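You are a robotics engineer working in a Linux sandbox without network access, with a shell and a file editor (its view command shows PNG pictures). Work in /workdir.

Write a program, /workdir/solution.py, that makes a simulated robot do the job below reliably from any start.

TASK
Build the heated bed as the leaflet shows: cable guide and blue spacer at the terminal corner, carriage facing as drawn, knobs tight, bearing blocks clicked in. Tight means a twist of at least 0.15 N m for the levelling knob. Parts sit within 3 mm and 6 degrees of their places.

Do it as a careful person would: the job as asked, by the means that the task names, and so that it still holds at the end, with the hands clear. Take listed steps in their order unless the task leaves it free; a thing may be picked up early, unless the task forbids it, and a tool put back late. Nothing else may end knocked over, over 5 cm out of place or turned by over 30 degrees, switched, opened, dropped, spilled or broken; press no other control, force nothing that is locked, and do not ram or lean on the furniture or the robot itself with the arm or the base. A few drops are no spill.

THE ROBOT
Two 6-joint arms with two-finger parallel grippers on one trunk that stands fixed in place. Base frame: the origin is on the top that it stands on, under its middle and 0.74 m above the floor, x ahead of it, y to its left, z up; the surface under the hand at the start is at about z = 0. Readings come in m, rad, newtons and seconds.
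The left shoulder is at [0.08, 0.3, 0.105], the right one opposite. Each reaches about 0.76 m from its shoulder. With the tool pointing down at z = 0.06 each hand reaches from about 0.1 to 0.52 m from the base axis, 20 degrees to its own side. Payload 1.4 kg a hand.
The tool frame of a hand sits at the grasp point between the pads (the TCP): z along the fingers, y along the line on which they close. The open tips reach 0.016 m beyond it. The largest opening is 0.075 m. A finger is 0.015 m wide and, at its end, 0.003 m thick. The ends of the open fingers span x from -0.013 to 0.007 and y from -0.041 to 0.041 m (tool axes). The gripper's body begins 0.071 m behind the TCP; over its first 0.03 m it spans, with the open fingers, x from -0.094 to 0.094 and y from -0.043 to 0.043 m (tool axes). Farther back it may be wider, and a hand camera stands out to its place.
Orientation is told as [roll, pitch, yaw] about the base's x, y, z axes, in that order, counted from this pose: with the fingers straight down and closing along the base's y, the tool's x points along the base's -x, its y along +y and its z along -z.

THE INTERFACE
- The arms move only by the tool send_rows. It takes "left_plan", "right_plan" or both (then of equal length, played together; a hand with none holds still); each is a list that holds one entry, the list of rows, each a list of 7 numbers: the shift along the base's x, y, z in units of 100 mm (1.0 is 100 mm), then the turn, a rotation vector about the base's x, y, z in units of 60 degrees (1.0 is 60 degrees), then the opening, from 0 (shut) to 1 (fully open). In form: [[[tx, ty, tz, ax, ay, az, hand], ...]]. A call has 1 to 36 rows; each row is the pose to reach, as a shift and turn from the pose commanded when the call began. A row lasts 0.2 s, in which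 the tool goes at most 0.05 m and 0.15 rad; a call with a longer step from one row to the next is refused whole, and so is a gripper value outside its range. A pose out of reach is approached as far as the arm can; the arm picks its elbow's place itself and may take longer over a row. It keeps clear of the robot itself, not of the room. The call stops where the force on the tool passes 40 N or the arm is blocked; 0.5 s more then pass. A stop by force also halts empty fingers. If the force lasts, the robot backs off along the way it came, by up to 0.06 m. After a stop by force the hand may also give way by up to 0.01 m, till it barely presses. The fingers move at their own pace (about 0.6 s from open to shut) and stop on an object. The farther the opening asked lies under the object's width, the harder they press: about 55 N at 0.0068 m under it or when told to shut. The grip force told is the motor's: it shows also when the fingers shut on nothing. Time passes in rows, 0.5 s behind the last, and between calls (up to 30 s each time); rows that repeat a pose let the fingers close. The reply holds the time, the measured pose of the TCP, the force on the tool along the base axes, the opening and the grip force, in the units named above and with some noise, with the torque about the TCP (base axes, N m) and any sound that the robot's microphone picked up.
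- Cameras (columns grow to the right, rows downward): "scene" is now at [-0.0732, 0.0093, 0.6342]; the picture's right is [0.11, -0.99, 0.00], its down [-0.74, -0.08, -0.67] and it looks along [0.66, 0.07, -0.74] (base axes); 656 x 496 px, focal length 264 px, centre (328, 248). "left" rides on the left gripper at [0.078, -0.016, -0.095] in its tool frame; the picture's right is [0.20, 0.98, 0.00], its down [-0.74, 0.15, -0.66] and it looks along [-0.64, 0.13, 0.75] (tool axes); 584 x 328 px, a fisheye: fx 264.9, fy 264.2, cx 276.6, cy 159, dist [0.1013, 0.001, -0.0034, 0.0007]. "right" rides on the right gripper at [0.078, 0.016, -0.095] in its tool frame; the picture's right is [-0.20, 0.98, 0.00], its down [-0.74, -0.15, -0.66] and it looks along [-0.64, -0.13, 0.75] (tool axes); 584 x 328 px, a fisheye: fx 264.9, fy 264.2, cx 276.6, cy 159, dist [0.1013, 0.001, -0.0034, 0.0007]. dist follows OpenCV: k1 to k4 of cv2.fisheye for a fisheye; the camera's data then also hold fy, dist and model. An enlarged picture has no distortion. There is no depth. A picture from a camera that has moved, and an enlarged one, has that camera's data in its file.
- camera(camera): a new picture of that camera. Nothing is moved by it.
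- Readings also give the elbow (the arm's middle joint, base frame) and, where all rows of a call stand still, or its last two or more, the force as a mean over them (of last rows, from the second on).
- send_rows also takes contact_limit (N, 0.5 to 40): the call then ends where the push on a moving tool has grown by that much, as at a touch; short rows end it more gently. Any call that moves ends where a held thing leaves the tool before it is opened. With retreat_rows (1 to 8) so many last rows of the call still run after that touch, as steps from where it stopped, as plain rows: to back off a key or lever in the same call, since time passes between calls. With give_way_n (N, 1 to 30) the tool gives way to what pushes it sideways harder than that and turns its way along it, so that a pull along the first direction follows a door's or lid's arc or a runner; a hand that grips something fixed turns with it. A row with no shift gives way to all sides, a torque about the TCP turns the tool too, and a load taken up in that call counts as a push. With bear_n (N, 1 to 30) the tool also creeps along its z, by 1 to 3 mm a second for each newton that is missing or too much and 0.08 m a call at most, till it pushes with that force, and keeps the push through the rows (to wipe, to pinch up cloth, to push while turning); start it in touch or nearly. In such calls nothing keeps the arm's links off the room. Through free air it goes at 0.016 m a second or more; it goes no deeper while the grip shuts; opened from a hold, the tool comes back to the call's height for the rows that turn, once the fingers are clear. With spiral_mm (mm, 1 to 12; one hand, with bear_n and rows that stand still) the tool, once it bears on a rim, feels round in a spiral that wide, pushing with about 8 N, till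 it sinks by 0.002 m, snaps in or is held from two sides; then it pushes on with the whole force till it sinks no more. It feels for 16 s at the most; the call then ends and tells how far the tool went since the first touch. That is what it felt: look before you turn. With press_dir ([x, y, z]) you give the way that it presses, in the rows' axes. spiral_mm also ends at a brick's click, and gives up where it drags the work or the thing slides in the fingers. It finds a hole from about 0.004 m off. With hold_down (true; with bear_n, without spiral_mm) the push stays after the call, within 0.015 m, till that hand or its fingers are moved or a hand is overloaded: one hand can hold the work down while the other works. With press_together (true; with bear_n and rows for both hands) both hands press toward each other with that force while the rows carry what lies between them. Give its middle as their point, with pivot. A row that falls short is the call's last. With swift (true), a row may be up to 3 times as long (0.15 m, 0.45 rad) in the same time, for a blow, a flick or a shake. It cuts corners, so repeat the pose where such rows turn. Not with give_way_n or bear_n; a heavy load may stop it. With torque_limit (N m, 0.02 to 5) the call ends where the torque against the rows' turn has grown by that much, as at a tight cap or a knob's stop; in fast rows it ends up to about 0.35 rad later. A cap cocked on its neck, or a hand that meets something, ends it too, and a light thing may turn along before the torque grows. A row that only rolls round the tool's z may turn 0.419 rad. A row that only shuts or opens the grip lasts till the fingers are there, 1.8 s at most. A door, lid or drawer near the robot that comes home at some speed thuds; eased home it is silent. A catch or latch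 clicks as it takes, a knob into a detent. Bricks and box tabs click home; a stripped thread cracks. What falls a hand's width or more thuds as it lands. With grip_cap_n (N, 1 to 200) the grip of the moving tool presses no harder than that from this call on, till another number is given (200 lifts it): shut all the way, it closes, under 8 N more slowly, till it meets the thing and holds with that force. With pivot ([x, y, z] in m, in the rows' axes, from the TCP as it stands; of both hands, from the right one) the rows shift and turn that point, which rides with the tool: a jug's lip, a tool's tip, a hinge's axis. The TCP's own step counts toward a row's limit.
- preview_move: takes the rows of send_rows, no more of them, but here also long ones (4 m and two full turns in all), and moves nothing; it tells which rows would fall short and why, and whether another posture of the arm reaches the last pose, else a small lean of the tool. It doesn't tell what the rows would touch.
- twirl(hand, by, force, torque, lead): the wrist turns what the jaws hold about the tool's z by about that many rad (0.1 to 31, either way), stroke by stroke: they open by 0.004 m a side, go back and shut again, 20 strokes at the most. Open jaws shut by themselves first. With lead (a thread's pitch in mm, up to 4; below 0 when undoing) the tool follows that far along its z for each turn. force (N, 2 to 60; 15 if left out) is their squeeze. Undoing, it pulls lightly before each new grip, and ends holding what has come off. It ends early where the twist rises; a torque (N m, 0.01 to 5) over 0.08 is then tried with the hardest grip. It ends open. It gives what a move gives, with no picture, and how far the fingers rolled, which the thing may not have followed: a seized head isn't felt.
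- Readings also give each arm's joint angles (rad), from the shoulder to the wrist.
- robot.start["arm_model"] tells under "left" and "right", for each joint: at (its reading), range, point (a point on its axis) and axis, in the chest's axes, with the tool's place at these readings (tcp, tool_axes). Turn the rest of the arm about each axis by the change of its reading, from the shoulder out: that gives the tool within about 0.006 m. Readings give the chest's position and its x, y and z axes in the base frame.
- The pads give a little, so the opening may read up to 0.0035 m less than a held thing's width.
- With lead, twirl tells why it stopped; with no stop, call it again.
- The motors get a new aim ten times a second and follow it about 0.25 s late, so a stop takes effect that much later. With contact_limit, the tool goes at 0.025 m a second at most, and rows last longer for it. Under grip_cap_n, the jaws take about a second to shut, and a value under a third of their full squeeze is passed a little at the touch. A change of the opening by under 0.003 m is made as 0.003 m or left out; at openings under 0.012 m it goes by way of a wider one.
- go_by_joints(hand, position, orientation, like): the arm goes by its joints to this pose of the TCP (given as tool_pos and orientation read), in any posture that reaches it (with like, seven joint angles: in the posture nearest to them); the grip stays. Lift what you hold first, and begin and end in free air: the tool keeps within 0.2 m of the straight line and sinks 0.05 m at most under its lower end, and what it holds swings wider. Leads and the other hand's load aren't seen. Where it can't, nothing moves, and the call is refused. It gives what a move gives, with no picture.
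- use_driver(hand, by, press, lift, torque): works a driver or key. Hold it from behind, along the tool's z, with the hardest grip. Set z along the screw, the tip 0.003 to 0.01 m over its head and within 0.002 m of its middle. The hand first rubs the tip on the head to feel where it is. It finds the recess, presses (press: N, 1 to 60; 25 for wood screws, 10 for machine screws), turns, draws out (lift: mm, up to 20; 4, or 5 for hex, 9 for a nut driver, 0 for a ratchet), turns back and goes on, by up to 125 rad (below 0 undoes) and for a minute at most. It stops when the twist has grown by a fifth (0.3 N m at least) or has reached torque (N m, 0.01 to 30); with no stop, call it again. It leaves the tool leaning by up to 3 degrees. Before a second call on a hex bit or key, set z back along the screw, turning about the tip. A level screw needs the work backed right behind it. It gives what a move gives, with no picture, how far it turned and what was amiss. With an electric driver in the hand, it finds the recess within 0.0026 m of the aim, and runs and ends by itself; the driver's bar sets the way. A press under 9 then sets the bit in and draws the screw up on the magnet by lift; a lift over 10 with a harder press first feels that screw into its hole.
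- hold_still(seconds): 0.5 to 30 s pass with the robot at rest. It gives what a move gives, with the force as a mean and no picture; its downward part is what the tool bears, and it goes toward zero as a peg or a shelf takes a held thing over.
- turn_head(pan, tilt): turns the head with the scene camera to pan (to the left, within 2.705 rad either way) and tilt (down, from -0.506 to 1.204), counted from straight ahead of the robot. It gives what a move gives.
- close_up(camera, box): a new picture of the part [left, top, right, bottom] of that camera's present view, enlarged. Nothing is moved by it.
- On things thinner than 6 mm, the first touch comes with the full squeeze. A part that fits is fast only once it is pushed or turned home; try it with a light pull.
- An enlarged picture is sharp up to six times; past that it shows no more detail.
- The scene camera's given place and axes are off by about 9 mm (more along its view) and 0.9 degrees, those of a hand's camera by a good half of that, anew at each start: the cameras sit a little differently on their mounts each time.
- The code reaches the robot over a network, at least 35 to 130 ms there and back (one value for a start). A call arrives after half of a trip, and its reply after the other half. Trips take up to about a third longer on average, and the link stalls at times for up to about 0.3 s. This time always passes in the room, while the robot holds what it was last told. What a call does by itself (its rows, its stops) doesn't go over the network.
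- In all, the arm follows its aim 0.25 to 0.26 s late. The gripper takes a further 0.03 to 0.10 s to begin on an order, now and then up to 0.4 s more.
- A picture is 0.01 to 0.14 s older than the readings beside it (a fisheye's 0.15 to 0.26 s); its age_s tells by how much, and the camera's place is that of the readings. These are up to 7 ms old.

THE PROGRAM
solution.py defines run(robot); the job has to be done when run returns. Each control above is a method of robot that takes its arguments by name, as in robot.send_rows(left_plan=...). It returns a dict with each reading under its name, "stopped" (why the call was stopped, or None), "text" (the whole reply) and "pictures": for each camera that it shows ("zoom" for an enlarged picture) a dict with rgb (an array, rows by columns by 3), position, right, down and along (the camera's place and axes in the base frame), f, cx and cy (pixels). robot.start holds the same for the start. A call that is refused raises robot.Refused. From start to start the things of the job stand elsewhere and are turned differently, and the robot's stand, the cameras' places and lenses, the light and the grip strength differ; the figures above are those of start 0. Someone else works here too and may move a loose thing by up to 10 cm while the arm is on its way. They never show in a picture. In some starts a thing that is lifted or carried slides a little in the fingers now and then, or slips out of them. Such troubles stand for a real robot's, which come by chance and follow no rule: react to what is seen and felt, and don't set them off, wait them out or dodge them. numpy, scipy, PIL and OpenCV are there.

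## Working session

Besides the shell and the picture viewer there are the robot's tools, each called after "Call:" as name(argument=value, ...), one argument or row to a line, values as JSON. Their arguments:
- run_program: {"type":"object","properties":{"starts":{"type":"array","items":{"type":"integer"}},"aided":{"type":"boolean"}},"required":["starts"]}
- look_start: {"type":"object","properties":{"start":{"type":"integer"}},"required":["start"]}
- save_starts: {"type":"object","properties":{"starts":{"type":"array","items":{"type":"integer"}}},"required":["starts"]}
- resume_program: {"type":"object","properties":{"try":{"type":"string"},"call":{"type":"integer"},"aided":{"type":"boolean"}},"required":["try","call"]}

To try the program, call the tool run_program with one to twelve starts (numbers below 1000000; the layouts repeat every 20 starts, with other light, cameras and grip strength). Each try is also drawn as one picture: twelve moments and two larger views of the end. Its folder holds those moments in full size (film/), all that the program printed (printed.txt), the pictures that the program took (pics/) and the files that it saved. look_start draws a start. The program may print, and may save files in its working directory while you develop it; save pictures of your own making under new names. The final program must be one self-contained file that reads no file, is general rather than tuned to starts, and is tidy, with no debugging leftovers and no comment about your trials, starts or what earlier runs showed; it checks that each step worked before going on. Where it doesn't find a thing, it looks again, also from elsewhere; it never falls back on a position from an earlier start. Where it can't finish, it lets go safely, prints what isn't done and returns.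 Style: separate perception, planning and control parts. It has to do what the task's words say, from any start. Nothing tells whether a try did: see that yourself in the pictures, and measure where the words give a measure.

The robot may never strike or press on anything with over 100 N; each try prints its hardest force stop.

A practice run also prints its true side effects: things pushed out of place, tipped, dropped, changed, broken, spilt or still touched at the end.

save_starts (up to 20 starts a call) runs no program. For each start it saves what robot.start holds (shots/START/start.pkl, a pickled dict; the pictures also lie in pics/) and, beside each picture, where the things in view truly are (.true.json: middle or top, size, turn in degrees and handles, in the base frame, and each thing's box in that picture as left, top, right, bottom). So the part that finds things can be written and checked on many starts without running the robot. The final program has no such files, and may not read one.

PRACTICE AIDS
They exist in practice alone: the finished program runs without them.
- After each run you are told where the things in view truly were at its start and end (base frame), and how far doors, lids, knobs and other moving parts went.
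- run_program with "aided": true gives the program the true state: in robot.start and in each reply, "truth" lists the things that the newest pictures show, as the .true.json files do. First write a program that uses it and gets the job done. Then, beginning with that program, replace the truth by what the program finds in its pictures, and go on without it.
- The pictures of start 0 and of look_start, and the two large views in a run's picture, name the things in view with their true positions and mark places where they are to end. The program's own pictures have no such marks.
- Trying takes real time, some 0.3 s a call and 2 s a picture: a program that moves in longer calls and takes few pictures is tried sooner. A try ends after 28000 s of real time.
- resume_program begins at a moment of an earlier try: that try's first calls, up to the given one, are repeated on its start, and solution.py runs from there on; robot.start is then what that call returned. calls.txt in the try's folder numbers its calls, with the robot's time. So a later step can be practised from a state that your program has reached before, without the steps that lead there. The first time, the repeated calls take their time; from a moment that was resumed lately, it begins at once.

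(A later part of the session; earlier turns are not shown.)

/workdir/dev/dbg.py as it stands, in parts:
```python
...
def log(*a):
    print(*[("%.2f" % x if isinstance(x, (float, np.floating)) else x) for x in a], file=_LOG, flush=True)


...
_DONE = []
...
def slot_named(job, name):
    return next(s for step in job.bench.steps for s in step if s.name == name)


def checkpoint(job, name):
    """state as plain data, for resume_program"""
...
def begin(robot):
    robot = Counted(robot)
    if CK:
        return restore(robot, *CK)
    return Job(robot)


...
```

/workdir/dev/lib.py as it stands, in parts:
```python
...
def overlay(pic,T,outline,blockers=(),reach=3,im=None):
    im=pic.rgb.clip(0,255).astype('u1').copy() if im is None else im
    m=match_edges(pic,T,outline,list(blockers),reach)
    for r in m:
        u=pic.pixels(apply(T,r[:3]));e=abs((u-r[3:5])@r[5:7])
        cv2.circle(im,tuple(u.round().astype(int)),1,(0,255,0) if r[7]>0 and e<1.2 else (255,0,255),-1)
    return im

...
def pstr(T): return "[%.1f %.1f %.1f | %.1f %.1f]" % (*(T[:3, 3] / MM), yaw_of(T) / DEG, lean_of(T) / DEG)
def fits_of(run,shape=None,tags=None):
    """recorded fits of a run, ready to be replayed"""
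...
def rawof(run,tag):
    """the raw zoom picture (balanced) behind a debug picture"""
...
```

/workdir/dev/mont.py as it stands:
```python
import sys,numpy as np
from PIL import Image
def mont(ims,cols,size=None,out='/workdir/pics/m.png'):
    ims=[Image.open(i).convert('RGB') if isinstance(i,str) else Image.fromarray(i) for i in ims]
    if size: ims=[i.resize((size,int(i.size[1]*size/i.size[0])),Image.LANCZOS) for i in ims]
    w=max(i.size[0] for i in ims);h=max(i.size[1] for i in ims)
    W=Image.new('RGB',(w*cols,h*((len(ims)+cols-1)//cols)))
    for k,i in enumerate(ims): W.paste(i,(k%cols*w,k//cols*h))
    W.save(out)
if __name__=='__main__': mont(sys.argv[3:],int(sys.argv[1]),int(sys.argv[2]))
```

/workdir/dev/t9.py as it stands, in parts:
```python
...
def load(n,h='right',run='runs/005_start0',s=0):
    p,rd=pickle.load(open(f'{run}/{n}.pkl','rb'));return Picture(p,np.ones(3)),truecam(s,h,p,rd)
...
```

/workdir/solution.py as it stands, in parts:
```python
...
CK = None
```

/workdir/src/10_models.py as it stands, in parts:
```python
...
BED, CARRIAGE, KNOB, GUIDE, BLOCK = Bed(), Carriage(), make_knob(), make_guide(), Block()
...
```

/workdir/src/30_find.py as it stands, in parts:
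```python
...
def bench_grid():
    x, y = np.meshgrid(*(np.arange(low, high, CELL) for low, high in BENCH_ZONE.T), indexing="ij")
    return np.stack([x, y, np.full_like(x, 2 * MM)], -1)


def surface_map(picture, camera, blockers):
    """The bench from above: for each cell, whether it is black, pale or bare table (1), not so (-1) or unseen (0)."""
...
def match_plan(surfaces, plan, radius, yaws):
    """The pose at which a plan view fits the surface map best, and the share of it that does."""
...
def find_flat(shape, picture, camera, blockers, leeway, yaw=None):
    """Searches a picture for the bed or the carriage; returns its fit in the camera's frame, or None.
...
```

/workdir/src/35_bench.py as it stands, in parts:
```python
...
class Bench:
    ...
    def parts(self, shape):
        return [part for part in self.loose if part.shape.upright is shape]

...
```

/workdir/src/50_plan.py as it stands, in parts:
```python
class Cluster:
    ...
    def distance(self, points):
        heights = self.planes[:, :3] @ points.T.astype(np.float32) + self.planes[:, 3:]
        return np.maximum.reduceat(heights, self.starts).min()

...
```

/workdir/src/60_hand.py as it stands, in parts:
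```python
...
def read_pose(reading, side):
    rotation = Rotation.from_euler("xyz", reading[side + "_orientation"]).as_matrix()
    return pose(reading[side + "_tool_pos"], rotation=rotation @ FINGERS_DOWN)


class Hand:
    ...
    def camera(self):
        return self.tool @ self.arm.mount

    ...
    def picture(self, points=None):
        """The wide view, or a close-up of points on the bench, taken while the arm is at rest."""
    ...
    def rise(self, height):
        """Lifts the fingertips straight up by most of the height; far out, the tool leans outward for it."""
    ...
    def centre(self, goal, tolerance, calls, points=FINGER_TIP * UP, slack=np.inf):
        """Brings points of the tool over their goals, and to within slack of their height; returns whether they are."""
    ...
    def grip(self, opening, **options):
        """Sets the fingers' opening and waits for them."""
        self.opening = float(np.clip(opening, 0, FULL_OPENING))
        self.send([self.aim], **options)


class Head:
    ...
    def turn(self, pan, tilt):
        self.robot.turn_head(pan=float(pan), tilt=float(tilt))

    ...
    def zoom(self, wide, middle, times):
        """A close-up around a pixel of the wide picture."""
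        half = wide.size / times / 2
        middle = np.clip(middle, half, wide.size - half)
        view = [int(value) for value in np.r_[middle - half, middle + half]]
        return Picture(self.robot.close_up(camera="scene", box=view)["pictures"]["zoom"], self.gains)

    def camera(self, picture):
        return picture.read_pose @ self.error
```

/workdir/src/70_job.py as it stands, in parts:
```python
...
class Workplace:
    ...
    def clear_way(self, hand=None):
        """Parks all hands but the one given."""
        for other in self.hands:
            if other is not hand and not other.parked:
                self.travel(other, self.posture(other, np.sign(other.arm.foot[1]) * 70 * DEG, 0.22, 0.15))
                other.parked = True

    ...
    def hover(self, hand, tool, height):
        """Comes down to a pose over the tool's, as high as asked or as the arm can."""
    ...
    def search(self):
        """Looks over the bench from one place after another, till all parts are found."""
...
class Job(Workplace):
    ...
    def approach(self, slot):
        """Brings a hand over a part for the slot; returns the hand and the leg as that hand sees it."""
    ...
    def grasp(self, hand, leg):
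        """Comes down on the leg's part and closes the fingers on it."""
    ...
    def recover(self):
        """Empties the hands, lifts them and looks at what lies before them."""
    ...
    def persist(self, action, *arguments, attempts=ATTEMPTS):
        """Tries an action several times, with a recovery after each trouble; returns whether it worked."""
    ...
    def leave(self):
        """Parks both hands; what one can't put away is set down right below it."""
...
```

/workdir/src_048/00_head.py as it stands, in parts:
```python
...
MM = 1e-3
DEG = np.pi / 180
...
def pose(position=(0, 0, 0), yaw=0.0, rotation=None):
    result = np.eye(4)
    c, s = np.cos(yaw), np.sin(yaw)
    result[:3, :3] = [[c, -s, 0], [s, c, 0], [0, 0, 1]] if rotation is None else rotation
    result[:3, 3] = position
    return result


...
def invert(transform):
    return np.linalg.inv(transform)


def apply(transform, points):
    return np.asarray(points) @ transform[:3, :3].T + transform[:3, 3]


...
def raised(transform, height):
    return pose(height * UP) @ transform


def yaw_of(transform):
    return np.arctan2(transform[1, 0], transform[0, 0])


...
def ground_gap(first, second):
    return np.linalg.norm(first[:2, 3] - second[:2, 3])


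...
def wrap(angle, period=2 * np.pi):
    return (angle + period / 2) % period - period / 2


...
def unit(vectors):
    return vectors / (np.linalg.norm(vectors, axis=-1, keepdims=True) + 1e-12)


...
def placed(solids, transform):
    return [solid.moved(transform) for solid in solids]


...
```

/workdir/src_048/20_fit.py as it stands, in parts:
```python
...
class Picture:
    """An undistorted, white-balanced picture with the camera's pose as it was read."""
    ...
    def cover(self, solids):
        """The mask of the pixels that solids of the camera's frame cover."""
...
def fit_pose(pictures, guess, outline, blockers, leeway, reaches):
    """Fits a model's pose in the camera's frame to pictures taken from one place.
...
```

```bash
cd /workdir/runs; python3 ../dev/mont.py 2 640 053_start172/d237*.jpg 053_start172/d241*.jpg 053_start171/d369*.jpg 053_start173/d110*.jpg; grep -n "TROUBLE" 048_start153/log.txt | tail -3 | cut -c1-150; grep -n -B6 "TROUBLE install the left hand was stopped" 048_start153/log.txt | cut -c1-160; cat ../dev/slips.py | head -30
```

```text
195:TROUBLE install the blue spacer is not seen where it was 
207:TROUBLE install the blue spacer is not seen where it was 
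444:TROUBLE install the left hand was stopped: stopped in row 5 (left hand): the held thing left the tool; the commanded pose is now the measured one 
438-  fit carriage ['d140'] [401.9 350.9 3.3 | -164.7 0.0] -> [402.3 351.2 3.5 | -164.6 0.7] 0.71 553 [0.02 0.05 0.05]
439-   .383 t385.1 l n1 lag[ 0.4  0.5 -0.1 -0.4  0.8 -0.5] at[405.3 351.8  31. ] y-75.0 F[-1.5  0.3  1.6] w15.6/54 Tz0.10 {'grip_cap_n': 50}  
440-   .384 t386.0 l n1 lag[ 0.3 -1.6 -0.7  0.6  0.6 -0.5] at[403.2 351.5  43.1] y-75.0 F[ 0.   0.4 -5. ] w15.6/54 Tz0.05   
441-   .385 t386.9 l n1 lag[ 0.4 -1.4 -0.7  0.6  0.6 -0.4] at[405.1 351.7  48.5] y-75.1 F[-0.4 -0.4 -4.9] w15.6/54 Tz0.09   
442-CHECKPOINT held carriage calls 385 time 386.90 real 731
443-   .386 t388.6 l n11 lag[0. 0. 0. 0. 0. 0.] at[392.6 259.5  82.3] y-50.6 F[ 0.7  1.1 -0.7] w0.0/39 Tz-0.08  stopped in row 5 (left hand): the held thing lef
444:TROUBLE install the left hand was stopped: stopped in row 5 (left hand): the held thing left the tool; the commanded pose is now the measured one 
import re,glob,sys,numpy as np
for f in sorted(glob.glob('runs/%s*/log.txt'%sys.argv[1])):
    name='';n=0
    for l in open(f):
        if l.startswith('leg'): name=l[4:18]
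        if 'CHECKPOINT held' in l: n+=1
        m=re.match(r'\s+in tool .*\] \[(.*?)\]\s*$',l)
        if m:
            v=np.array(m[1].split(),float)
            if abs(v[:3]).max()>float(sys.argv[2]) or abs(v[3:5]).max()>4: print('  ',f[5:17],name,v.round(1))
    print(f[5:17],n,'lifts')
```

View /workdir/pics/m.png

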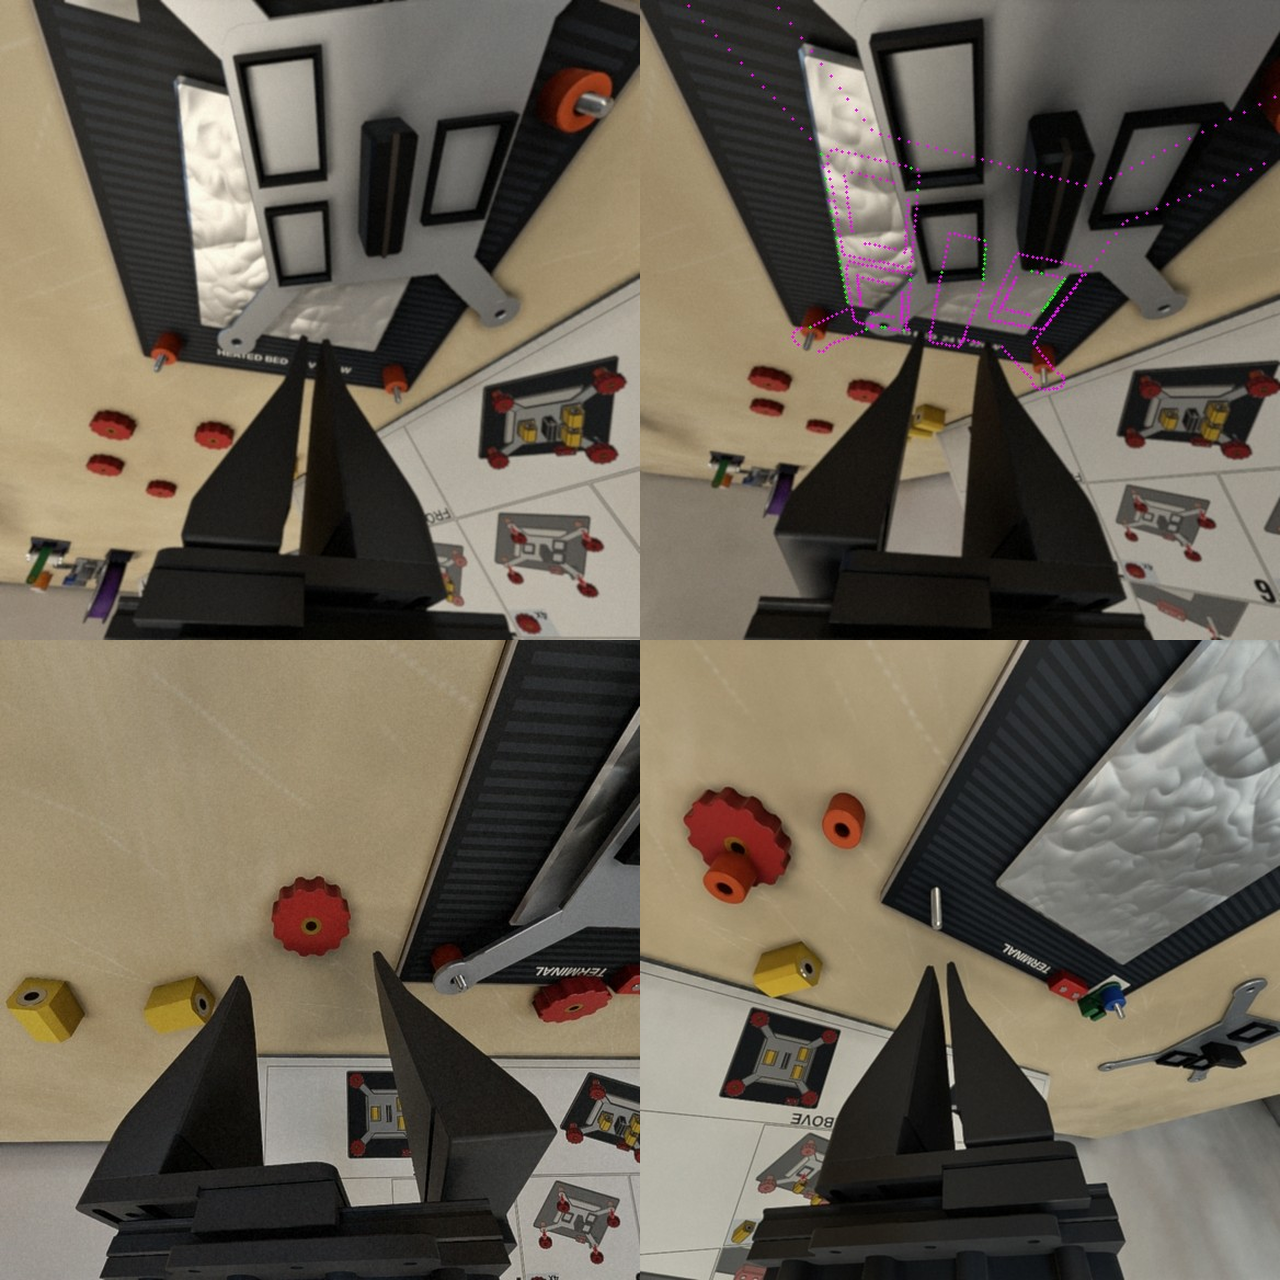

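```bash
cd /workdir; cat dev/lib.py; sed -n 1,60p dev/t18.py; cat src/20_fit.py | sed -n 75,164p; ls runs/053_start172/pics | tail -8; sed -n 775,800p runs/053_start172/log.txt | cut -c1-140
```

```text
import sys,glob,pickle,json,time
sys.path.insert(0,'/workdir/dev')
from mont import mont
for _f in sorted(glob.glob('/workdir/src/*.py')): exec(compile(open(_f).read(),_f,'exec'))
np.set_printoptions(precision=2,suppress=True,linewidth=170)
def startof(s): return pickle.load(open(f'/workdir/shots/{s}/start.pkl','rb'))
def truthof(s): return json.load(open(f'/workdir/shots/{s}/pics/000_scene.true.json'))['things']
def readtool(rd,h): return pose(rd[h+'_tool_pos'],rotation=Rotation.from_euler('xyz',rd[h+'_orientation']).as_matrix()@FINGERS_DOWN)
def armof(st,h): return Arm(st['arm_model'][h],np.array(st['chest position']),invert(readtool(st,h))@camera_pose(st['pictures'][h]))
def overlay(pic,T,outline,blockers=(),reach=3,im=None):
    im=pic.rgb.clip(0,255).astype('u1').copy() if im is None else im
    m=match_edges(pic,T,outline,list(blockers),reach)
    for r in m:
        u=pic.pixels(apply(T,r[:3]));e=abs((u-r[3:5])@r[5:7])
        cv2.circle(im,tuple(u.round().astype(int)),1,(0,255,0) if r[7]>0 and e<1.2 else (255,0,255),-1)
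    return im

for _k, _s in enumerate(TIPPED_SHAPES): _s.name = "t%d %s" % (_k, _s.upright.name)
SHAPES={s.name:s for s in (BED,CARRIAGE)+SMALL_SHAPES+TIPPED_SHAPES}
def pstr(T): return "[%.1f %.1f %.1f | %.1f %.1f]" % (*(T[:3, 3] / MM), yaw_of(T) / DEG, lean_of(T) / DEG)
def fits_of(run,shape=None,tags=None):
    """recorded fits of a run, ready to be replayed"""
    from PIL import Image
    d=glob.glob('/workdir/runs/%s*'%run)[0];index=[(j,json.load(open(j))) for j in sorted(glob.glob(d+'/pics/*zoom.json'))]
    keys=np.array([[m['f'],m['cx'],m['cy'],*m['position']] for j,m in index]);f=open(d+'/fits.pkl','rb')
    while True:
        try: r=pickle.load(f)
        except EOFError: return
        if shape and r['shape']!=shape or tags and r['tag'] not in tags: continue
        ks=[np.argmin(abs(keys-p).sum(1)) for p in r['pics']]
        r['pictures']=[Picture(dict(index[k][1],rgb=np.array(Image.open(index[k][0][:-4]+'png').convert('RGB'))),r['gains']) for k in ks]
        r['blockers']=[Solid(c) for c in r['blockers']];r['shape']=SHAPES[r['shape']]
        yield r
def refit(r,**kw):
    r=dict(r,**kw);return fit_pose(r['pictures'],r['guess'],r['shape'].outline,r['blockers'],r['leeway'],r['reaches'])
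def rawof(run,tag):
    """the raw zoom picture (balanced) behind a debug picture"""
    from PIL import Image
    d=glob.glob('/workdir/runs/%s*'%run)[0];a=np.array(Image.open(glob.glob(d+'/d%03d_*'%tag)[0])).astype('f4')
    best=None
    for j in sorted(glob.glob(d+'/pics/*zoom.png')):
        im=Image.open(j)
        if im.size!=a.shape[1::-1]: continue
        b=np.array(im.convert('RGB')).astype('f4');g=a.mean((0,1))/b.mean((0,1));e=abs(a[::4,::4]-b[::4,::4]*g).mean()
        if best is None or e<best[0]: best=(e,j,g,b)
        if e<1.5: break
    return Picture(dict(json.load(open(best[1][:-3]+'json')),rgb=best[3]),best[2])
def planner_of(run,ck):
    d0=glob.glob('/workdir/runs/%s*'%run)[0];d=pickle.load(open(d0+'/ck_%s.pkl'%ck,'rb'));st=pickle.load(open(d0+'/ck_start.pkl','rb'))
    b=Bench();b.bed,b.leaflet=d['bed'],d['leaflet'];b.loose=[Part(SHAPES[n],p) for n,p in d['loose']]
    b.mounted={s for t in b.steps for s in t if s.name in d['mounted']}
    arms=[armof(st,h) for h in ('right','left')]
    for a,e in zip(arms,d['hands']): a.set_errors(e['errors'])
    return Planner(b,arms,lambda a,p:True)
def sstr(P,s): return '%s y%d t%d m%.2f'%('RL'[P.arms.index(s.hold.arm)],s.hold.yaw,round(s.hold.tilt/DEG),s.merit)
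"""t18.py RUNS: small-part classification in the wide pictures taken before examine fits"""
from lib import *
from PIL import Image
def wides(run):
    d=glob.glob('/workdir/runs/%s*'%run)[0];index=[(j,json.load(open(j))) for j in sorted(glob.glob(d+'/pics/*zoom.json'))]
    keys=np.array([[m['f'],m['cx'],m['cy'],*m['position']] for j,m in index]);f=open(d+'/fits.pkl','rb');last=None
    while True:
        try: r=pickle.load(f)
        except EOFError: return
        if r['shape'] in('heated bed','carriage') or abs(r['leeway'][0]-.004)>1e-9: continue
        k=np.argmin(abs(keys-r['pics'][0]).sum(1))
        if k==last: continue
        last=k
        P=lambda k:Picture(dict(index[k][1],rgb=np.array(Image.open(index[k][0][:-4]+'png').convert('RGB'))),r['gains'])
        r['wide'],r['close']=P(k-1),P(k);r['own']=[Solid(c) for c in r['blockers'][:10]]
        yield r
if __name__=='__main__':
    n=0;bad=[];ov=[];t0=time.time()
    for run in sys.argv[1:]:
        for r in wides(run):
            def floor(shape,eye,sight):
                p=sight(0.01)
                return 0.0 if on_bench(p) else None
            target=(r['camera']@r['guess'])
            for s in find_small_parts(r['wide'],r['camera'],r['own'],floor):
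                n+=1;is_t=s.shape.upright.name==r['shape'] and ground_gap(s.pose,target)<.025
                if is_t: ov.append(s.overlap)
                if s.shape.upright is not s.shape:
                    print(run,r['tag'],s.shape.name,pstr(s.pose),'%.2f'%s.overlap,'TARGET' if is_t else '')
                    u=r['wide'].pixels(apply(invert(r['camera'])@s.pose,s.shape.centre))
                    w=r['wide'].window(u,70);bad.append(w.rgb.clip(0,255).astype('u1'))
    print(n,'sightings',time.time()-t0,'s; target overlaps',np.percentile(ov,[0,5,25,50,75,100]),len(ov))
    for i,b in enumerate(bad[:24]): Image.fromarray(b).save('/tmp/bad%02d.png'%i)

    Returns the offsets in pixels and whether such a step was found.
    """
    depth = 3 if reach < 9 else 6
    steps = np.arange(-reach - depth, reach + depth + 1.0)
    line = pixels[:, None] + steps[None, :, None] * normals[:, None]
    aside = normals[:, None, ::-1] * [1, -1]
    profile = sum(picture.colours(line + k * aside) for k in (-1, 0, 1)) / 3

    def mean(shifts):
        return sum(profile[:, depth + k:depth + k + 2 * reach + 1] for k in shifts) / len(shifts)

    inner, outer = mean(range(-depth, -1)), mean(range(2, depth + 1))
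    passed = test(inner, outer)
    contrast = np.maximum(((mean([1]) - mean([-1])) * unit(outer - inner)).sum(-1), 0)
    offsets = steps[depth:-depth]
    best = np.argmax(passed * np.sqrt(contrast) * np.exp(-0.5 * (offsets / reach) ** 2), axis=1)
    rows = np.arange(len(best))
    window = profile[rows[:, None], best[:, None] + depth + np.arange(-3, 4)]
    rise = np.maximum(np.diff(np.einsum("nkc,nc->nk", window, (outer - inner)[rows, best])), 0)
    weight = np.maximum(rise - 0.3 * rise.max(1, keepdims=True), 0)
    fine = weight @ np.arange(-2.5, 3) / (weight.sum(1) + 1e-9)
    return offsets[best] + fine, (passed[rows, best] > 0.35) & (contrast[rows, best] > 3)


def match_edges(picture, guess, outline, blockers, reach):
    """Pairs the visible edge samples of a model with edges in the picture.

    Each row holds the model's point, the pixel found, the edge's normal and a
    weight, which is nought where nothing was found.
    """
    back = invert(guess)
    eye, blockers = back[:3, 3], placed(blockers, back)
    rows = [np.zeros((0, 8))]
    for edges, test, weight in outline(eye, picture.f, reach):
        edges = unhidden(edges[picture.shows(apply(guess, edges[:, :3]))], blockers, eye, MM)
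        if not len(edges):
            continue
        pixels = picture.pixels(apply(guess, edges[:, :3]))
        along, out = (picture.pixels(apply(guess, edges[:, :3] + 0.1 * MM * unit(edges[:, k:k + 3]))) - pixels
                      for k in (3, 6))
        normals = unit(along[:, ::-1] * [1, -1])
        normals *= np.where((normals * out).sum(1) < 0, -1, 1)[:, None]
        offsets, found = find_edges(picture, pixels, normals, reach, test)
        rows.append(np.c_[edges[:, :3], pixels + offsets[:, None] * normals, normals, weight * found])
    return np.vstack(rows)


def fit_pose(pictures, guess, outline, blockers, leeway, reaches):
    """Fits a model's pose in the camera's frame to pictures taken from one place.

    leeway holds the standard deviations of the guess along and about the
    model's axes; reaches are the search ranges of the rounds, in pixels.
    """
    current = guess
    stiffness = np.diag(1 / np.square(leeway))
    for reach in reaches:
        matches = [match_edges(picture, current, outline, blockers, reach) for picture in pictures]
        focal = np.concatenate([np.full(len(m), p.f) for m, p in zip(matches, pictures)])
        sights = np.vstack([(m[:, 3:5] - p.middle) / p.f for m, p in zip(matches, pictures)])
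        matches = np.vstack(matches)
        points, normals, weights = matches[:, :3], matches[:, 5:7], matches[:, 7]
        if np.count_nonzero(weights) < 12:
            return Fit(guess, 0.0, 0, np.diag(np.square(leeway)))
        scale = max(0.6, reach / 3)
        # Neighbouring samples err alike, so together they count as some hundred independent ones.
        share = min(1.0, 150 / weights.sum()) / (0.6 * scale) ** 2
        for width in (3 * scale, 2 * scale, scale, scale):
            seen = apply(current, points)
            flat = seen[:, :2] / seen[:, 2:]
            errors = focal * ((flat - sights) * normals).sum(1)
            pull = (focal / seen[:, 2])[:, None] * np.c_[normals, -(normals * flat).sum(1)] @ current[:3, :3]
            jacobian = np.c_[pull, np.cross(points, pull)]
            trust = share * weights / (1 + (errors / width) ** 2) ** 2
            normal = jacobian.T @ (jacobian * trust[:, None]) + stiffness
            gradient = jacobian.T @ (trust * errors) + stiffness @ motion_vector(invert(guess) @ current)
            current = current @ motion(-np.linalg.solve(normal, gradient))
    good = (weights > 0) & (abs(errors) < np.maximum(1.2, 0.3 * MM * focal / seen[:, 2]))
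    return Fit(current, good.mean(), int(good.sum()), np.linalg.inv(normal))


def fisheye_box(lens, points):
    """The square part of a hand camera's picture that holds the points of its frame."""
    aside = np.linalg.norm(points[:, :2], axis=1) + 1e-9
    angle = np.arctan2(aside, points[:, 2])
    bent = angle * (1 + sum(k * angle ** (2 * n + 2) for n, k in enumerate(lens["dist"])))
    pixels = points[:, :2] * (bent / aside)[:, None] * [lens["f"], lens["fy"]] + [lens["cx"], lens["cy"]]
    half = np.clip(np.ptp(pixels, axis=0).max() / 2 + 12, 45, 160)
    middle = np.clip((pixels.min(0) + pixels.max(0)) / 2, half, np.array([584, 328]) - half)
    return [int(round(value)) for value in np.r_[middle - half, middle + half]]
720_zoom.json
720_zoom.png
721_zoom.json
721_zoom.png
722_zoom.json
722_zoom.png
724_scene.json
724_scene.png
TROUBLE install no hand can take a carriage where it lies and bring it to its place 
CHECKPOINT trouble 652 calls 652 time 548.50 real 606
TROUBLE install no hand can take a carriage where it lies and bring it to its place 
CHECKPOINT trouble 652 calls 652 time 548.50 real 607
bed d254 [376.7 183.8 0.1 | 22.2 0.0] 0.80
  tile d255 []
  tile d256 [('kn', '[404.9 -40.5 -0.0 | 15.0 0.0]'), ('kn', '[395.6 -234.3 -0.0 | 15.0 0.0]'), ('kn', '[318.4 -191.1 -0.0 | 0.0 0.0]'), ('k
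  tile d257 [('kn', '[395.4 -234.3 -0.0 | 15.0 0.0]'), ('kn', '[318.4 -191.2 -0.0 | 0.0 0.0]'), ('be', '[497.0 -150.9 0.0 | 120.0 0.0]')]
  tile d258 []
  tile d259 []
TROUBLE install no hand can take a carriage where it lies and bring it to its place 
CHECKPOINT trouble 660 calls 660 time 548.50 real 615
TROUBLE install no hand can take a carriage where it lies and bring it to its place 
CHECKPOINT trouble 660 calls 660 time 548.50 real 616
TROUBLE install no hand can take a carriage where it lies and bring it to its place 
CHECKPOINT trouble 660 calls 660 time 548.50 real 617
TROUBLE install no hand can take a carriage where it lies and bring it to its place 
CHECKPOINT trouble 660 calls 660 time 548.50 real 618
bed d260 [376.7 183.8 0.1 | 22.2 0.0] 0.80
  tile d261 []
  tile d262 [('kn', '[404.7 -40.6 -0.0 | 15.0 0.0]'), ('kn', '[395.4 -234.3 -0.0 | 15.0 0.0]'), ('kn', '[318.5 -191.2 -0.0 | 0.0 0.0]'), ('k
  tile d263 []
TROUBLE install no hand can take a carriage where it lies and bring it to its place 
CHECKPOINT trouble 666 calls 666 time 548.50 real 625
TROUBLE install no hand can take a carriage where it lies and bring it to its place 
CHECKPOINT trouble 666 calls 666 time 548.50 real 626
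```

```bash
cd /workdir; cat > dev/dropcar.py <<'EOF'


def drop_carriage(job, rng, k):
    """practice only: takes the carriage, lets it fall over the bed and records views of it"""
    slot = slot_named(job, "carriage")
    job.search()
    hand, leg = job.approach(slot)
    job.grasp(hand, leg)
    job.bench.loose.remove(leg.part)
    hand.rise(18 * MM)
    here = hand.tool @ hand.load.in_tool
    there = leg.leave.place if leg.slot else job.bench.bed
    away = unit((job.origin - job.bench.bed[:3, 3]) * [1, 1, 0])
    for _ in range(20):
        place = pose(job.bench.bed[:3, 3] + away * rng.uniform(0.02, 0.17) + np.r_[rng.normal(0, 0.015, 2), 0.04], yaw_of(there) + rng.uniform(-40, 40) * DEG)
        try:
            job.hover(hand, place @ invert(hand.load.in_tool), 15 * MM)
            break
        except Trouble as t:
            log("retry", t)
    log("EMULATED DROP", k, pstr(hand.tool @ hand.load.in_tool))
    hand.grip(hand.width + 10 * MM)
    hand.grip(0)
    job.upset = True


def run(robot):
    job = begin(robot)
    try:
        if not CK:
            job.persist(job.prepare)
            for step in job.bench.steps[:3]:
                for slot in step:
                    job.persist(job.install, slot)
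                    _DONE.append(slot.name)
            checkpoint(job, "spacers")
        job.search()
        job.origin = job.bench.parts(CARRIAGE)[0].pose[:3, 3].copy()
        rng = np.random.default_rng(int(abs(job.bench.bed[0, 3]) * 1e5))
        for k in range(6):
            ok = job.persist(drop_carriage, job, rng, k, attempts=5)
            checkpoint(job, "drop %d" % k)
            print(k, ok)
            if not ok:
                break
            job.recover()
            job.upset = False
            job.clear_way()
            job.head.turn(0, 1.0)
            log("TRUE", [x for x in job.robot.camera(camera="scene").get("truth") or [] if "carriage" in x["name"]])
            job.persist(job.mend, slot_named(job, "carriage"), attempts=1)
            job.bench.mounted.discard(slot_named(job, "carriage"))
        print(job.persist(job.install, slot_named(job, "carriage")))
        job.leave()
    except Exception:
        log(traceback.format_exc())
        print("failed")
EOF
cat > dev/t21.py <<'EOF'
from lib import *
from PIL import Image
run='053_start172'
d='/workdir/runs/'+run
ck=pickle.load(open(d+'/ck_trouble_652.pkl','rb'))
rs=list(fits_of(run,'heated bed',[238]))+list(fits_of(run,'heated bed',[240]))
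r=rs[0];pic=r['pictures'][0];cam=r['camera'];bed=ck['bed'];own=r['blockers'][:10]
print(pstr(bed),[ (n,pstr(p)) for n,p in ck['loose'] if n=='carriage'])
def smap(picture,camera,blockers,mat):
    s=surface_map(picture,camera,blockers)
    points = apply(invert(camera), bench_grid())
    pixels = np.clip(picture.pixels(points), 0, picture.size - 1)
    columns, rows = np.moveaxis(pixels.astype(int), -1, 0)
    s[2]=np.where(picture.cover(mat)[rows,columns]>0,s[0],s[2]);return s
def test(pic,cam,own,name):
    slab,*up=placed(BED.rough,invert(cam)@bed)
    ims=[]
    for h in (0,.008,.015,.024):
        s=smap(pic,raised(cam,-h),own+up,[slab])
        place,share=match_plan(s,carriage_plan,0.19,np.arange(0,90,5)*DEG)
        place=raised(place,h);print(h,pstr(place),'%.2f'%share)
        reach = int(np.clip(12 * MM * pic.f / np.linalg.norm(place[:3, 3] - cam[:3, 3]), 9, 40))
        fits=[fit_pose([pic],invert(cam)@place@pose(yaw=q*90*DEG),CARRIAGE.outline,own,np.array([.01,.01,.008,.08,.08,.08]),(reach,reach,max(6,reach//2),5,3,3)) for q in range(4)]
        print('   ',[(pstr(cam@f.pose),round(f.support,2)) for f in fits])
        f=max(fits,key=lambda f:f.support)
        if h==.015: ims=[overlay(pic,f.pose,CARRIAGE.outline,own),cv2.resize(((s[2]+1)*127).astype('u1')[...,None].repeat(3,2),None,fx=2,fy=2,interpolation=0)]
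    return ims
a=test(pic,cam,own,'hand')
j=d+'/pics/724_scene.json';m=json.load(open(j));pic=Picture(dict(m,rgb=np.array(Image.open(j[:-4]+'png').convert('RGB'))),ck['head'][1])
b=test(pic,pic.read_pose@ck['head'][0],[],'scene')
mont(a+b,2,640)
EOF
cd dev; python3 t21.py
```

```text
[376.1 183.7 0.0 | 22.1 0.0] [('carriage', '[68.0 356.0 0.0 | 5.0 0.0]')]
0 [600.0 96.0 0.0 | 70.0 0.0] 0.43
    [('[587.4 99.5 0.2 | 71.4 5.4]', np.float64(0.17)), ('[590.5 98.0 -0.5 | 161.9 5.4]', np.float64(0.13)), ('[598.8 93.9 -5.9 | -111.2 3.9]', np.float64(0.1)), ('[589.7 98.1 0.6 | -17.7 5.1]', np.float64(0.14))]
0.008 [596.0 184.0 8.0 | 25.0 0.0] 0.44
    [('[567.3 197.7 13.7 | 27.9 6.3]', np.float64(0.16)), ('[603.6 177.7 6.2 | 116.3 14.3]', np.float64(0.16)), ('[590.6 182.4 4.6 | -156.6 8.8]', np.float64(0.19)), ('[597.1 179.1 5.6 | -63.6 13.9]', np.float64(0.17))]
0.015 [576.0 192.0 15.0 | 25.0 0.0] 0.44
    [('[540.3 207.5 27.5 | 27.4 8.1]', np.float64(0.12)), ('[566.8 198.5 22.5 | 118.6 14.8]', np.float64(0.12)), ('[561.5 191.3 18.9 | -157.5 9.7]', np.float64(0.16)), ('[567.2 198.3 18.4 | -61.4 8.0]', np.float64(0.12))]
0.024 [560.0 196.0 24.0 | 25.0 0.0] 0.43
    [('[522.2 210.6 36.1 | 26.3 8.3]', np.float64(0.14)), ('[551.5 199.2 31.9 | 114.6 10.5]', np.float64(0.1)), ('[538.7 200.2 30.4 | -156.6 7.4]', np.float64(0.11)), ('[550.7 196.9 28.9 | -64.1 10.3]', np.float64(0.13))]
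0 [68.0 356.0 0.0 | 5.0 0.0] 0.49
    [('[62.7 345.1 -7.8 | 5.4 6.3]', np.float64(0.15)), ('[68.0 364.6 4.9 | 93.6 8.6]', np.float64(0.13)), ('[59.9 362.2 -0.2 | 177.7 5.8]', np.float64(0.15)), ('[55.2 350.6 2.5 | -90.2 12.6]', np.float64(0.14))]
0.008 [68.0 356.0 8.0 | 5.0 0.0] 0.48
    [('[59.9 351.2 10.3 | -0.1 8.9]', np.float64(0.16)), ('[67.4 359.9 11.6 | 92.2 5.9]', np.float64(0.13)), ('[58.2 357.2 6.5 | 179.2 9.0]', np.float64(0.12)), ('[74.9 353.7 1.7 | -81.5 9.2]', np.float64(0.14))]
0.015 [60.0 -348.0 15.0 | 85.0 0.0] 0.48
    [('[57.3 -339.2 20.3 | 77.9 1.7]', np.float64(0.14)), ('[56.6 -352.1 15.9 | 177.6 7.0]', np.float64(0.12)), ('[52.7 -357.3 19.1 | -87.2 1.1]', np.float64(0.1)), ('[54.0 -344.6 18.5 | 1.4 10.0]', np.float64(0.16))]
0.024 [60.0 344.0 24.0 | 5.0 0.0] 0.48
    [('[57.3 339.2 19.8 | 2.5 5.7]', np.float64(0.14)), ('[50.1 351.9 29.7 | 86.0 4.7]', np.float64(0.14)), ('[57.3 337.0 26.8 | -175.4 2.5]', np.float64(0.11)), ('[55.5 336.2 24.6 | -84.8 6.0]', np.float64(0.13))]
```

View /workdir/pics/m.png

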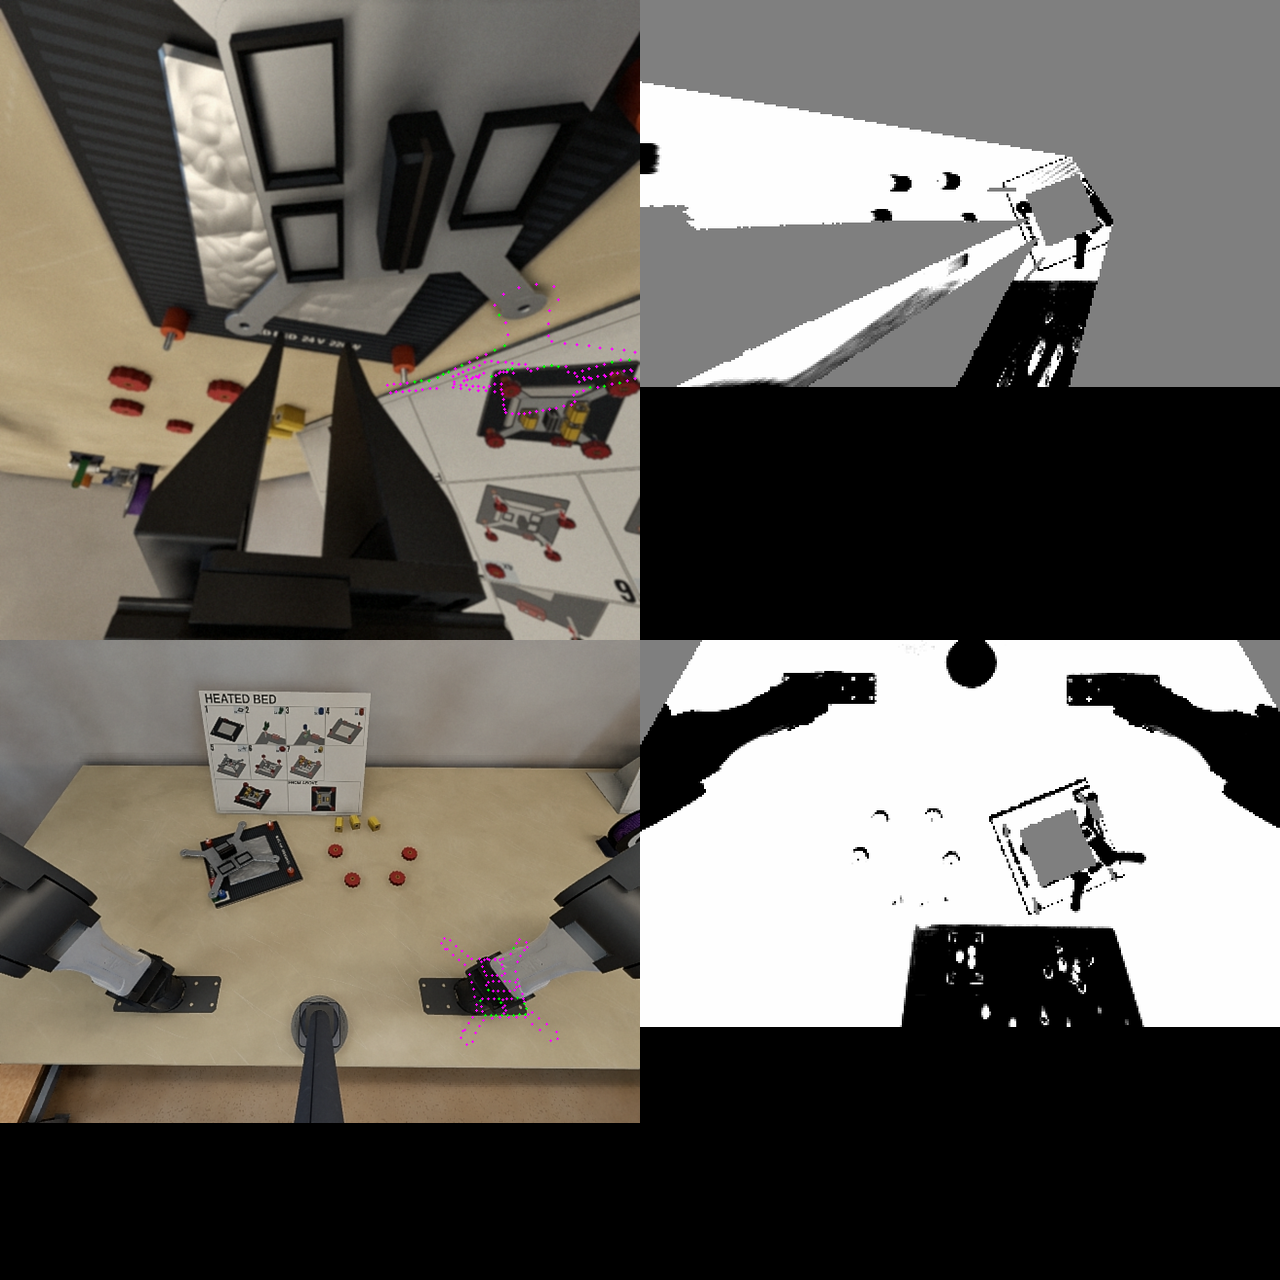

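```bash
cd /workdir/dev; cat > t21.py <<'EOF'
from lib import *
from PIL import Image
def perched_plan(x,y):
    pts=np.stack([x,y,np.full_like(x,MM)],-1)
    gap=np.min([s.distance(pts) for s in CARRIAGE.plate],axis=0)
    pts[...,2]=6*MM
    rim=np.min([abs(s.distance(pts*[1,1,0]+[0,0,s.centre[2]])) if 0 else np.maximum(abs(x-s.centre[0])-np.ptp(s.corners[:,0])/2,abs(y-s.centre[1])-np.ptp(s.corners[:,1])/2) for s in CARRIAGE.frames],axis=0)
    clamp=np.maximum(abs(x)-.009,abs(y)-.023)
    dark=((rim>-5*MM)&(rim<2*MM))|(clamp<0)
    return [dark*W[0]-(gap<0)*~dark*W[1], -W[2]*((gap>4*MM)&(gap<20*MM))+(gap<0)*~dark*W[3], 0*x]
def test(pic,cam,own,bed,name):
    ims=[]
    for h in (.012,.02):
        s=surface_map(pic,raised(cam,-h),own)
        s*=np.linalg.norm(bench_grid()-bed[:3,3],axis=-1)<0.28
        place,share=match_plan(s,perched_plan,0.16,np.arange(0,360,6)*DEG)
        place=raised(place,h)
        reach = int(np.clip(12 * MM * pic.f / np.linalg.norm(place[:3, 3] - cam[:3, 3]), 9, 40))
        f=fit_pose([pic],invert(cam)@place,CARRIAGE.outline,own,np.array([.01,.01,.008,.08,.08,.08]),(reach,reach,max(6,reach//2),5,3,3))
        print(name,h,pstr(place),'%.2f'%share,pstr(cam@f.pose),round(f.support,2))
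    return [overlay(pic,f.pose,CARRIAGE.outline,own)]
if __name__=='__main__':
  run='053_start172'
  d='/workdir/runs/'+run
  ck=pickle.load(open(d+'/ck_trouble_652.pkl','rb'));bed=ck['bed']
  r=list(fits_of(run,'heated bed',[238]))[0]
  js=sorted(glob.glob(d+'/pics/*zoom.json'))
  P=lambda j:Picture(dict(json.load(open(j)),rgb=np.array(Image.open(j[:-4]+'png').convert('RGB'))),ck['head'][1])
  z=rawof(run,254)
  for W in ((2,1,0,0),(2,.5,.5,.5),(3,0,1,1)):
    print(W)
    a=test(r['pictures'][0],r['camera'],r['blockers'][:10],bed,'hand')
    pic=P(d+'/pics/724_scene.json')
    b=test(pic,pic.read_pose@ck['head'][0],[],bed,'scene')
    c=test(z,z.read_pose@ck['head'][0],[],bed,'zoom')
  mont(a+c,2,640)
EOF
python3 t21.py
```

```text
(2, 1, 0, 0)
hand 0.012 [384.0 232.0 12.0 | 42.0 0.0] 0.53 [380.3 233.9 13.5 | 38.3 4.2] 0.76
hand 0.02 [380.0 236.0 20.0 | 42.0 0.0] 0.55 [380.3 233.9 13.5 | 38.3 4.2] 0.76
scene 0.012 [388.0 236.0 12.0 | 36.0 0.0] 0.68 [380.6 234.3 14.0 | 38.0 4.6] 0.68
scene 0.02 [380.0 232.0 20.0 | 36.0 0.0] 0.63 [379.0 233.4 16.1 | 38.1 4.7] 0.68
zoom 0.012 [388.0 236.0 12.0 | 36.0 0.0] 0.67 [379.7 233.8 15.1 | 38.3 4.6] 0.82
zoom 0.02 [380.0 236.0 20.0 | 36.0 0.0] 0.61 [379.5 233.7 15.3 | 38.3 4.6] 0.82
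(2, 0.5, 0.5, 0.5)
hand 0.012 [384.0 232.0 12.0 | 42.0 0.0] 0.39 [380.3 233.9 13.5 | 38.3 4.2] 0.76
hand 0.02 [380.0 236.0 20.0 | 42.0 0.0] 0.38 [380.3 233.9 13.5 | 38.3 4.2] 0.76
scene 0.012 [388.0 236.0 12.0 | 36.0 0.0] 0.54 [380.6 234.3 14.0 | 38.0 4.6] 0.68
scene 0.02 [380.0 232.0 20.0 | 36.0 0.0] 0.51 [379.0 233.4 16.1 | 38.1 4.7] 0.68
zoom 0.012 [388.0 236.0 12.0 | 36.0 0.0] 0.55 [379.7 233.8 15.1 | 38.3 4.6] 0.82
zoom 0.02 [380.0 232.0 20.0 | 36.0 0.0] 0.51 [379.5 233.7 15.4 | 38.3 4.6] 0.82
(3, 0, 1, 1)
hand 0.012 [384.0 232.0 12.0 | 42.0 0.0] 0.33 [380.3 233.9 13.5 | 38.3 4.2] 0.76
hand 0.02 [380.0 236.0 20.0 | 42.0 0.0] 0.32 [380.3 233.9 13.5 | 38.3 4.2] 0.76
scene 0.012 [388.0 236.0 12.0 | 36.0 0.0] 0.47 [380.6 234.3 14.0 | 38.0 4.6] 0.68
scene 0.02 [380.0 232.0 20.0 | 36.0 0.0] 0.45 [379.0 233.4 16.1 | 38.1 4.7] 0.68
zoom 0.012 [388.0 236.0 12.0 | 36.0 0.0] 0.50 [379.7 233.8 15.1 | 38.3 4.6] 0.82
zoom 0.02 [380.0 232.0 20.0 | 36.0 0.0] 0.46 [379.5 233.7 15.4 | 38.3 4.6] 0.82
```

```bash
cd /workdir/dev; cat > t22.py <<'EOF'
from t21 import *
import t21
t21.W=(2,1,0,0)
def probe(pic,cam,own,true,name,h=0):
    s=surface_map(pic,raised(cam,-h),own)
    out=[]
    for plan,yaws in ((carriage_plan,np.arange(0,90,5)),(perched_plan,np.arange(0,360,6))):
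        place,share=match_plan(s,plan,0.16,yaws*DEG)
        out.append((ground_gap(place,true)/MM,share,wrap(yaw_of(place)-yaw_of(true))/DEG))
    f=find_flat(CARRIAGE,pic,cam,own,np.array([.008,.008,.003,.017,.017,.07]))
    print(name,'old gap %.0f share %.2f | new gap %.0f share %.2f yaw %.0f'%(*out[0][:2],*out[1]),'| fit',f and '%.2f %d'%(f.support,f.count))
for d in sorted(glob.glob('/workdir/runs/053*')+glob.glob('/workdir/runs/048*')):
    run=os.path.basename(d) if 0 else d.split('/')[-1]
    ck=pickle.load(open(d+'/ck_prepared.pkl','rb'))
    true=[p for n,p in ck['loose'] if n=='carriage']
    if not true: print(run,'none');continue
    j=sorted(glob.glob(d+'/pics/*scene.json'))[1 if glob.glob(d+'/pics/000_scene.json') else 0]
    pic=Picture(dict(json.load(open(j)),rgb=np.array(Image.open(j[:-4]+'png').convert('RGB'))),ck['head'][1])
    probe(pic,pic.read_pose@ck['head'][0],[],true[0],run+' scene')
    try:
        r=next(fits_of(run,'carriage'))
        probe(r['pictures'][0],r['camera'],r['blockers'][:10],r['camera']@r['guess'],run+' hand ')
    except Exception as e: print(run,'ERR',e)
EOF
python3 t22.py 2>&1 | cut -c1-120
```

```text
048_start140 scene old gap 0 share 0.90 | new gap 4 share 0.72 yaw 90 | fit 0.89 63
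048_start140 hand  old gap 1 share 0.83 | new gap 5 share 0.63 yaw -1 | fit 0.93 422
048_start142 scene old gap 0 share 0.59 | new gap 416 share 0.58 yaw -50 | fit None
048_start142 hand  old gap 4 share 0.69 | new gap 4 share 0.54 yaw -0 | fit 0.91 395
048_start143 scene old gap 0 share 0.90 | new gap 4 share 0.70 yaw -3 | fit 0.90 77
048_start143 hand  old gap 2 share 0.79 | new gap 3 share 0.58 yaw 5 | fit 0.91 452
048_start146 scene old gap 0 share 0.83 | new gap 4 share 0.63 yaw -176 | fit 0.85 67
048_start146 hand  old gap 2 share 0.82 | new gap 2 share 0.70 yaw 2 | fit 0.94 458
048_start148 scene old gap 0 share 0.87 | new gap 0 share 0.65 yaw -1 | fit 0.87 81
048_start148 hand  old gap 2 share 0.84 | new gap 2 share 0.64 yaw -0 | fit 0.88 436
048_start152 scene old gap 0 share 0.60 | new gap 267 share 0.57 yaw 129 | fit None
048_start152 hand  old gap 1 share 0.81 | new gap 5 share 0.67 yaw 2 | fit 0.94 386
048_start153 scene old gap 0 share 0.90 | new gap 4 share 0.68 yaw -177 | fit 0.91 72
048_start153 hand  old gap 3 share 0.85 | new gap 6 share 0.58 yaw 2 | fit 0.90 461
048_start154 scene old gap 0 share 0.89 | new gap 4 share 0.79 yaw -1 | fit 0.98 101
048_start154 hand  old gap 1 share 0.83 | new gap 3 share 0.65 yaw 0 | fit 0.95 463
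048_start155 scene old gap 0 share 0.89 | new gap 4 share 0.71 yaw 93 | fit 0.83 72
048_start155 hand  old gap 1 share 0.75 | new gap 3 share 0.63 yaw 3 | fit 0.98 415
048_start156 scene old gap 0 share 0.95 | new gap 6 share 0.79 yaw -1 | fit 0.93 94
048_start156 hand  old gap 1 share 0.86 | new gap 5 share 0.61 yaw -1 | fit 0.93 460
048_start157 scene old gap 0 share 0.70 | new gap 4 share 0.60 yaw -1 | fit 0.80 63
048_start157 hand  old gap 3 share 0.75 | new gap 3 share 0.63 yaw 1 | fit 0.88 415
048_start158 scene old gap 0 share 0.89 | new gap 4 share 0.77 yaw 90 | fit 0.87 93
048_start158 hand  old gap 2 share 0.80 | new gap 3 share 0.65 yaw -1 | fit 0.92 394
053_start170 scene old gap 0 share 0.81 | new gap 4 share 0.69 yaw -91 | fit 0.92 77
053_start170 hand  old gap 2 share 0.76 | new gap 2 share 0.63 yaw -2 | fit 0.94 431
053_start171 scene old gap 0 share 0.93 | new gap 4 share 0.75 yaw 0 | fit 0.84 72
053_start171 hand  old gap 3 share 0.81 | new gap 1 share 0.63 yaw -1 | fit 0.94 446
053_start172 scene old gap 0 share 0.61 | new gap 265 share 0.56 yaw 129 | fit None
053_start172 hand  old gap 2 share 0.80 | new gap 5 share 0.61 yaw -3 | fit 0.91 403
053_start173 scene old gap 0 share 0.98 | new gap 4 share 0.78 yaw -177 | fit 0.95 82
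053_start173 ERR 
053_start174 scene old gap 0 share 0.87 | new gap 4 share 0.70 yaw -1 | fit 0.93 98
053_start174 hand  old gap 2 share 0.69 | new gap 4 share 0.60 yaw 1 | fit 0.92 489
053_start175 scene old gap 0 share 0.92 | new gap 4 share 0.69 yaw 87 | fit 0.86 82
053_start175 hand  old gap 1 share 0.83 | new gap 4 share 0.68 yaw 3 | fit 0.92 385
053_start176 scene old gap 0 share 0.92 | new gap 6 share 0.72 yaw -1 | fit 0.89 83
053_start176 hand  old gap 1 share 0.89 | new gap 4 share 0.71 yaw -1 | fit 0.95 461
053_start177 scene old gap 0 share 0.75 | new gap 4 share 0.62 yaw -1 | fit 0.88 78
053_start177 hand  old gap 4 share 0.86 | new gap 4 share 0.65 yaw 1 | fit 0.88 410
```

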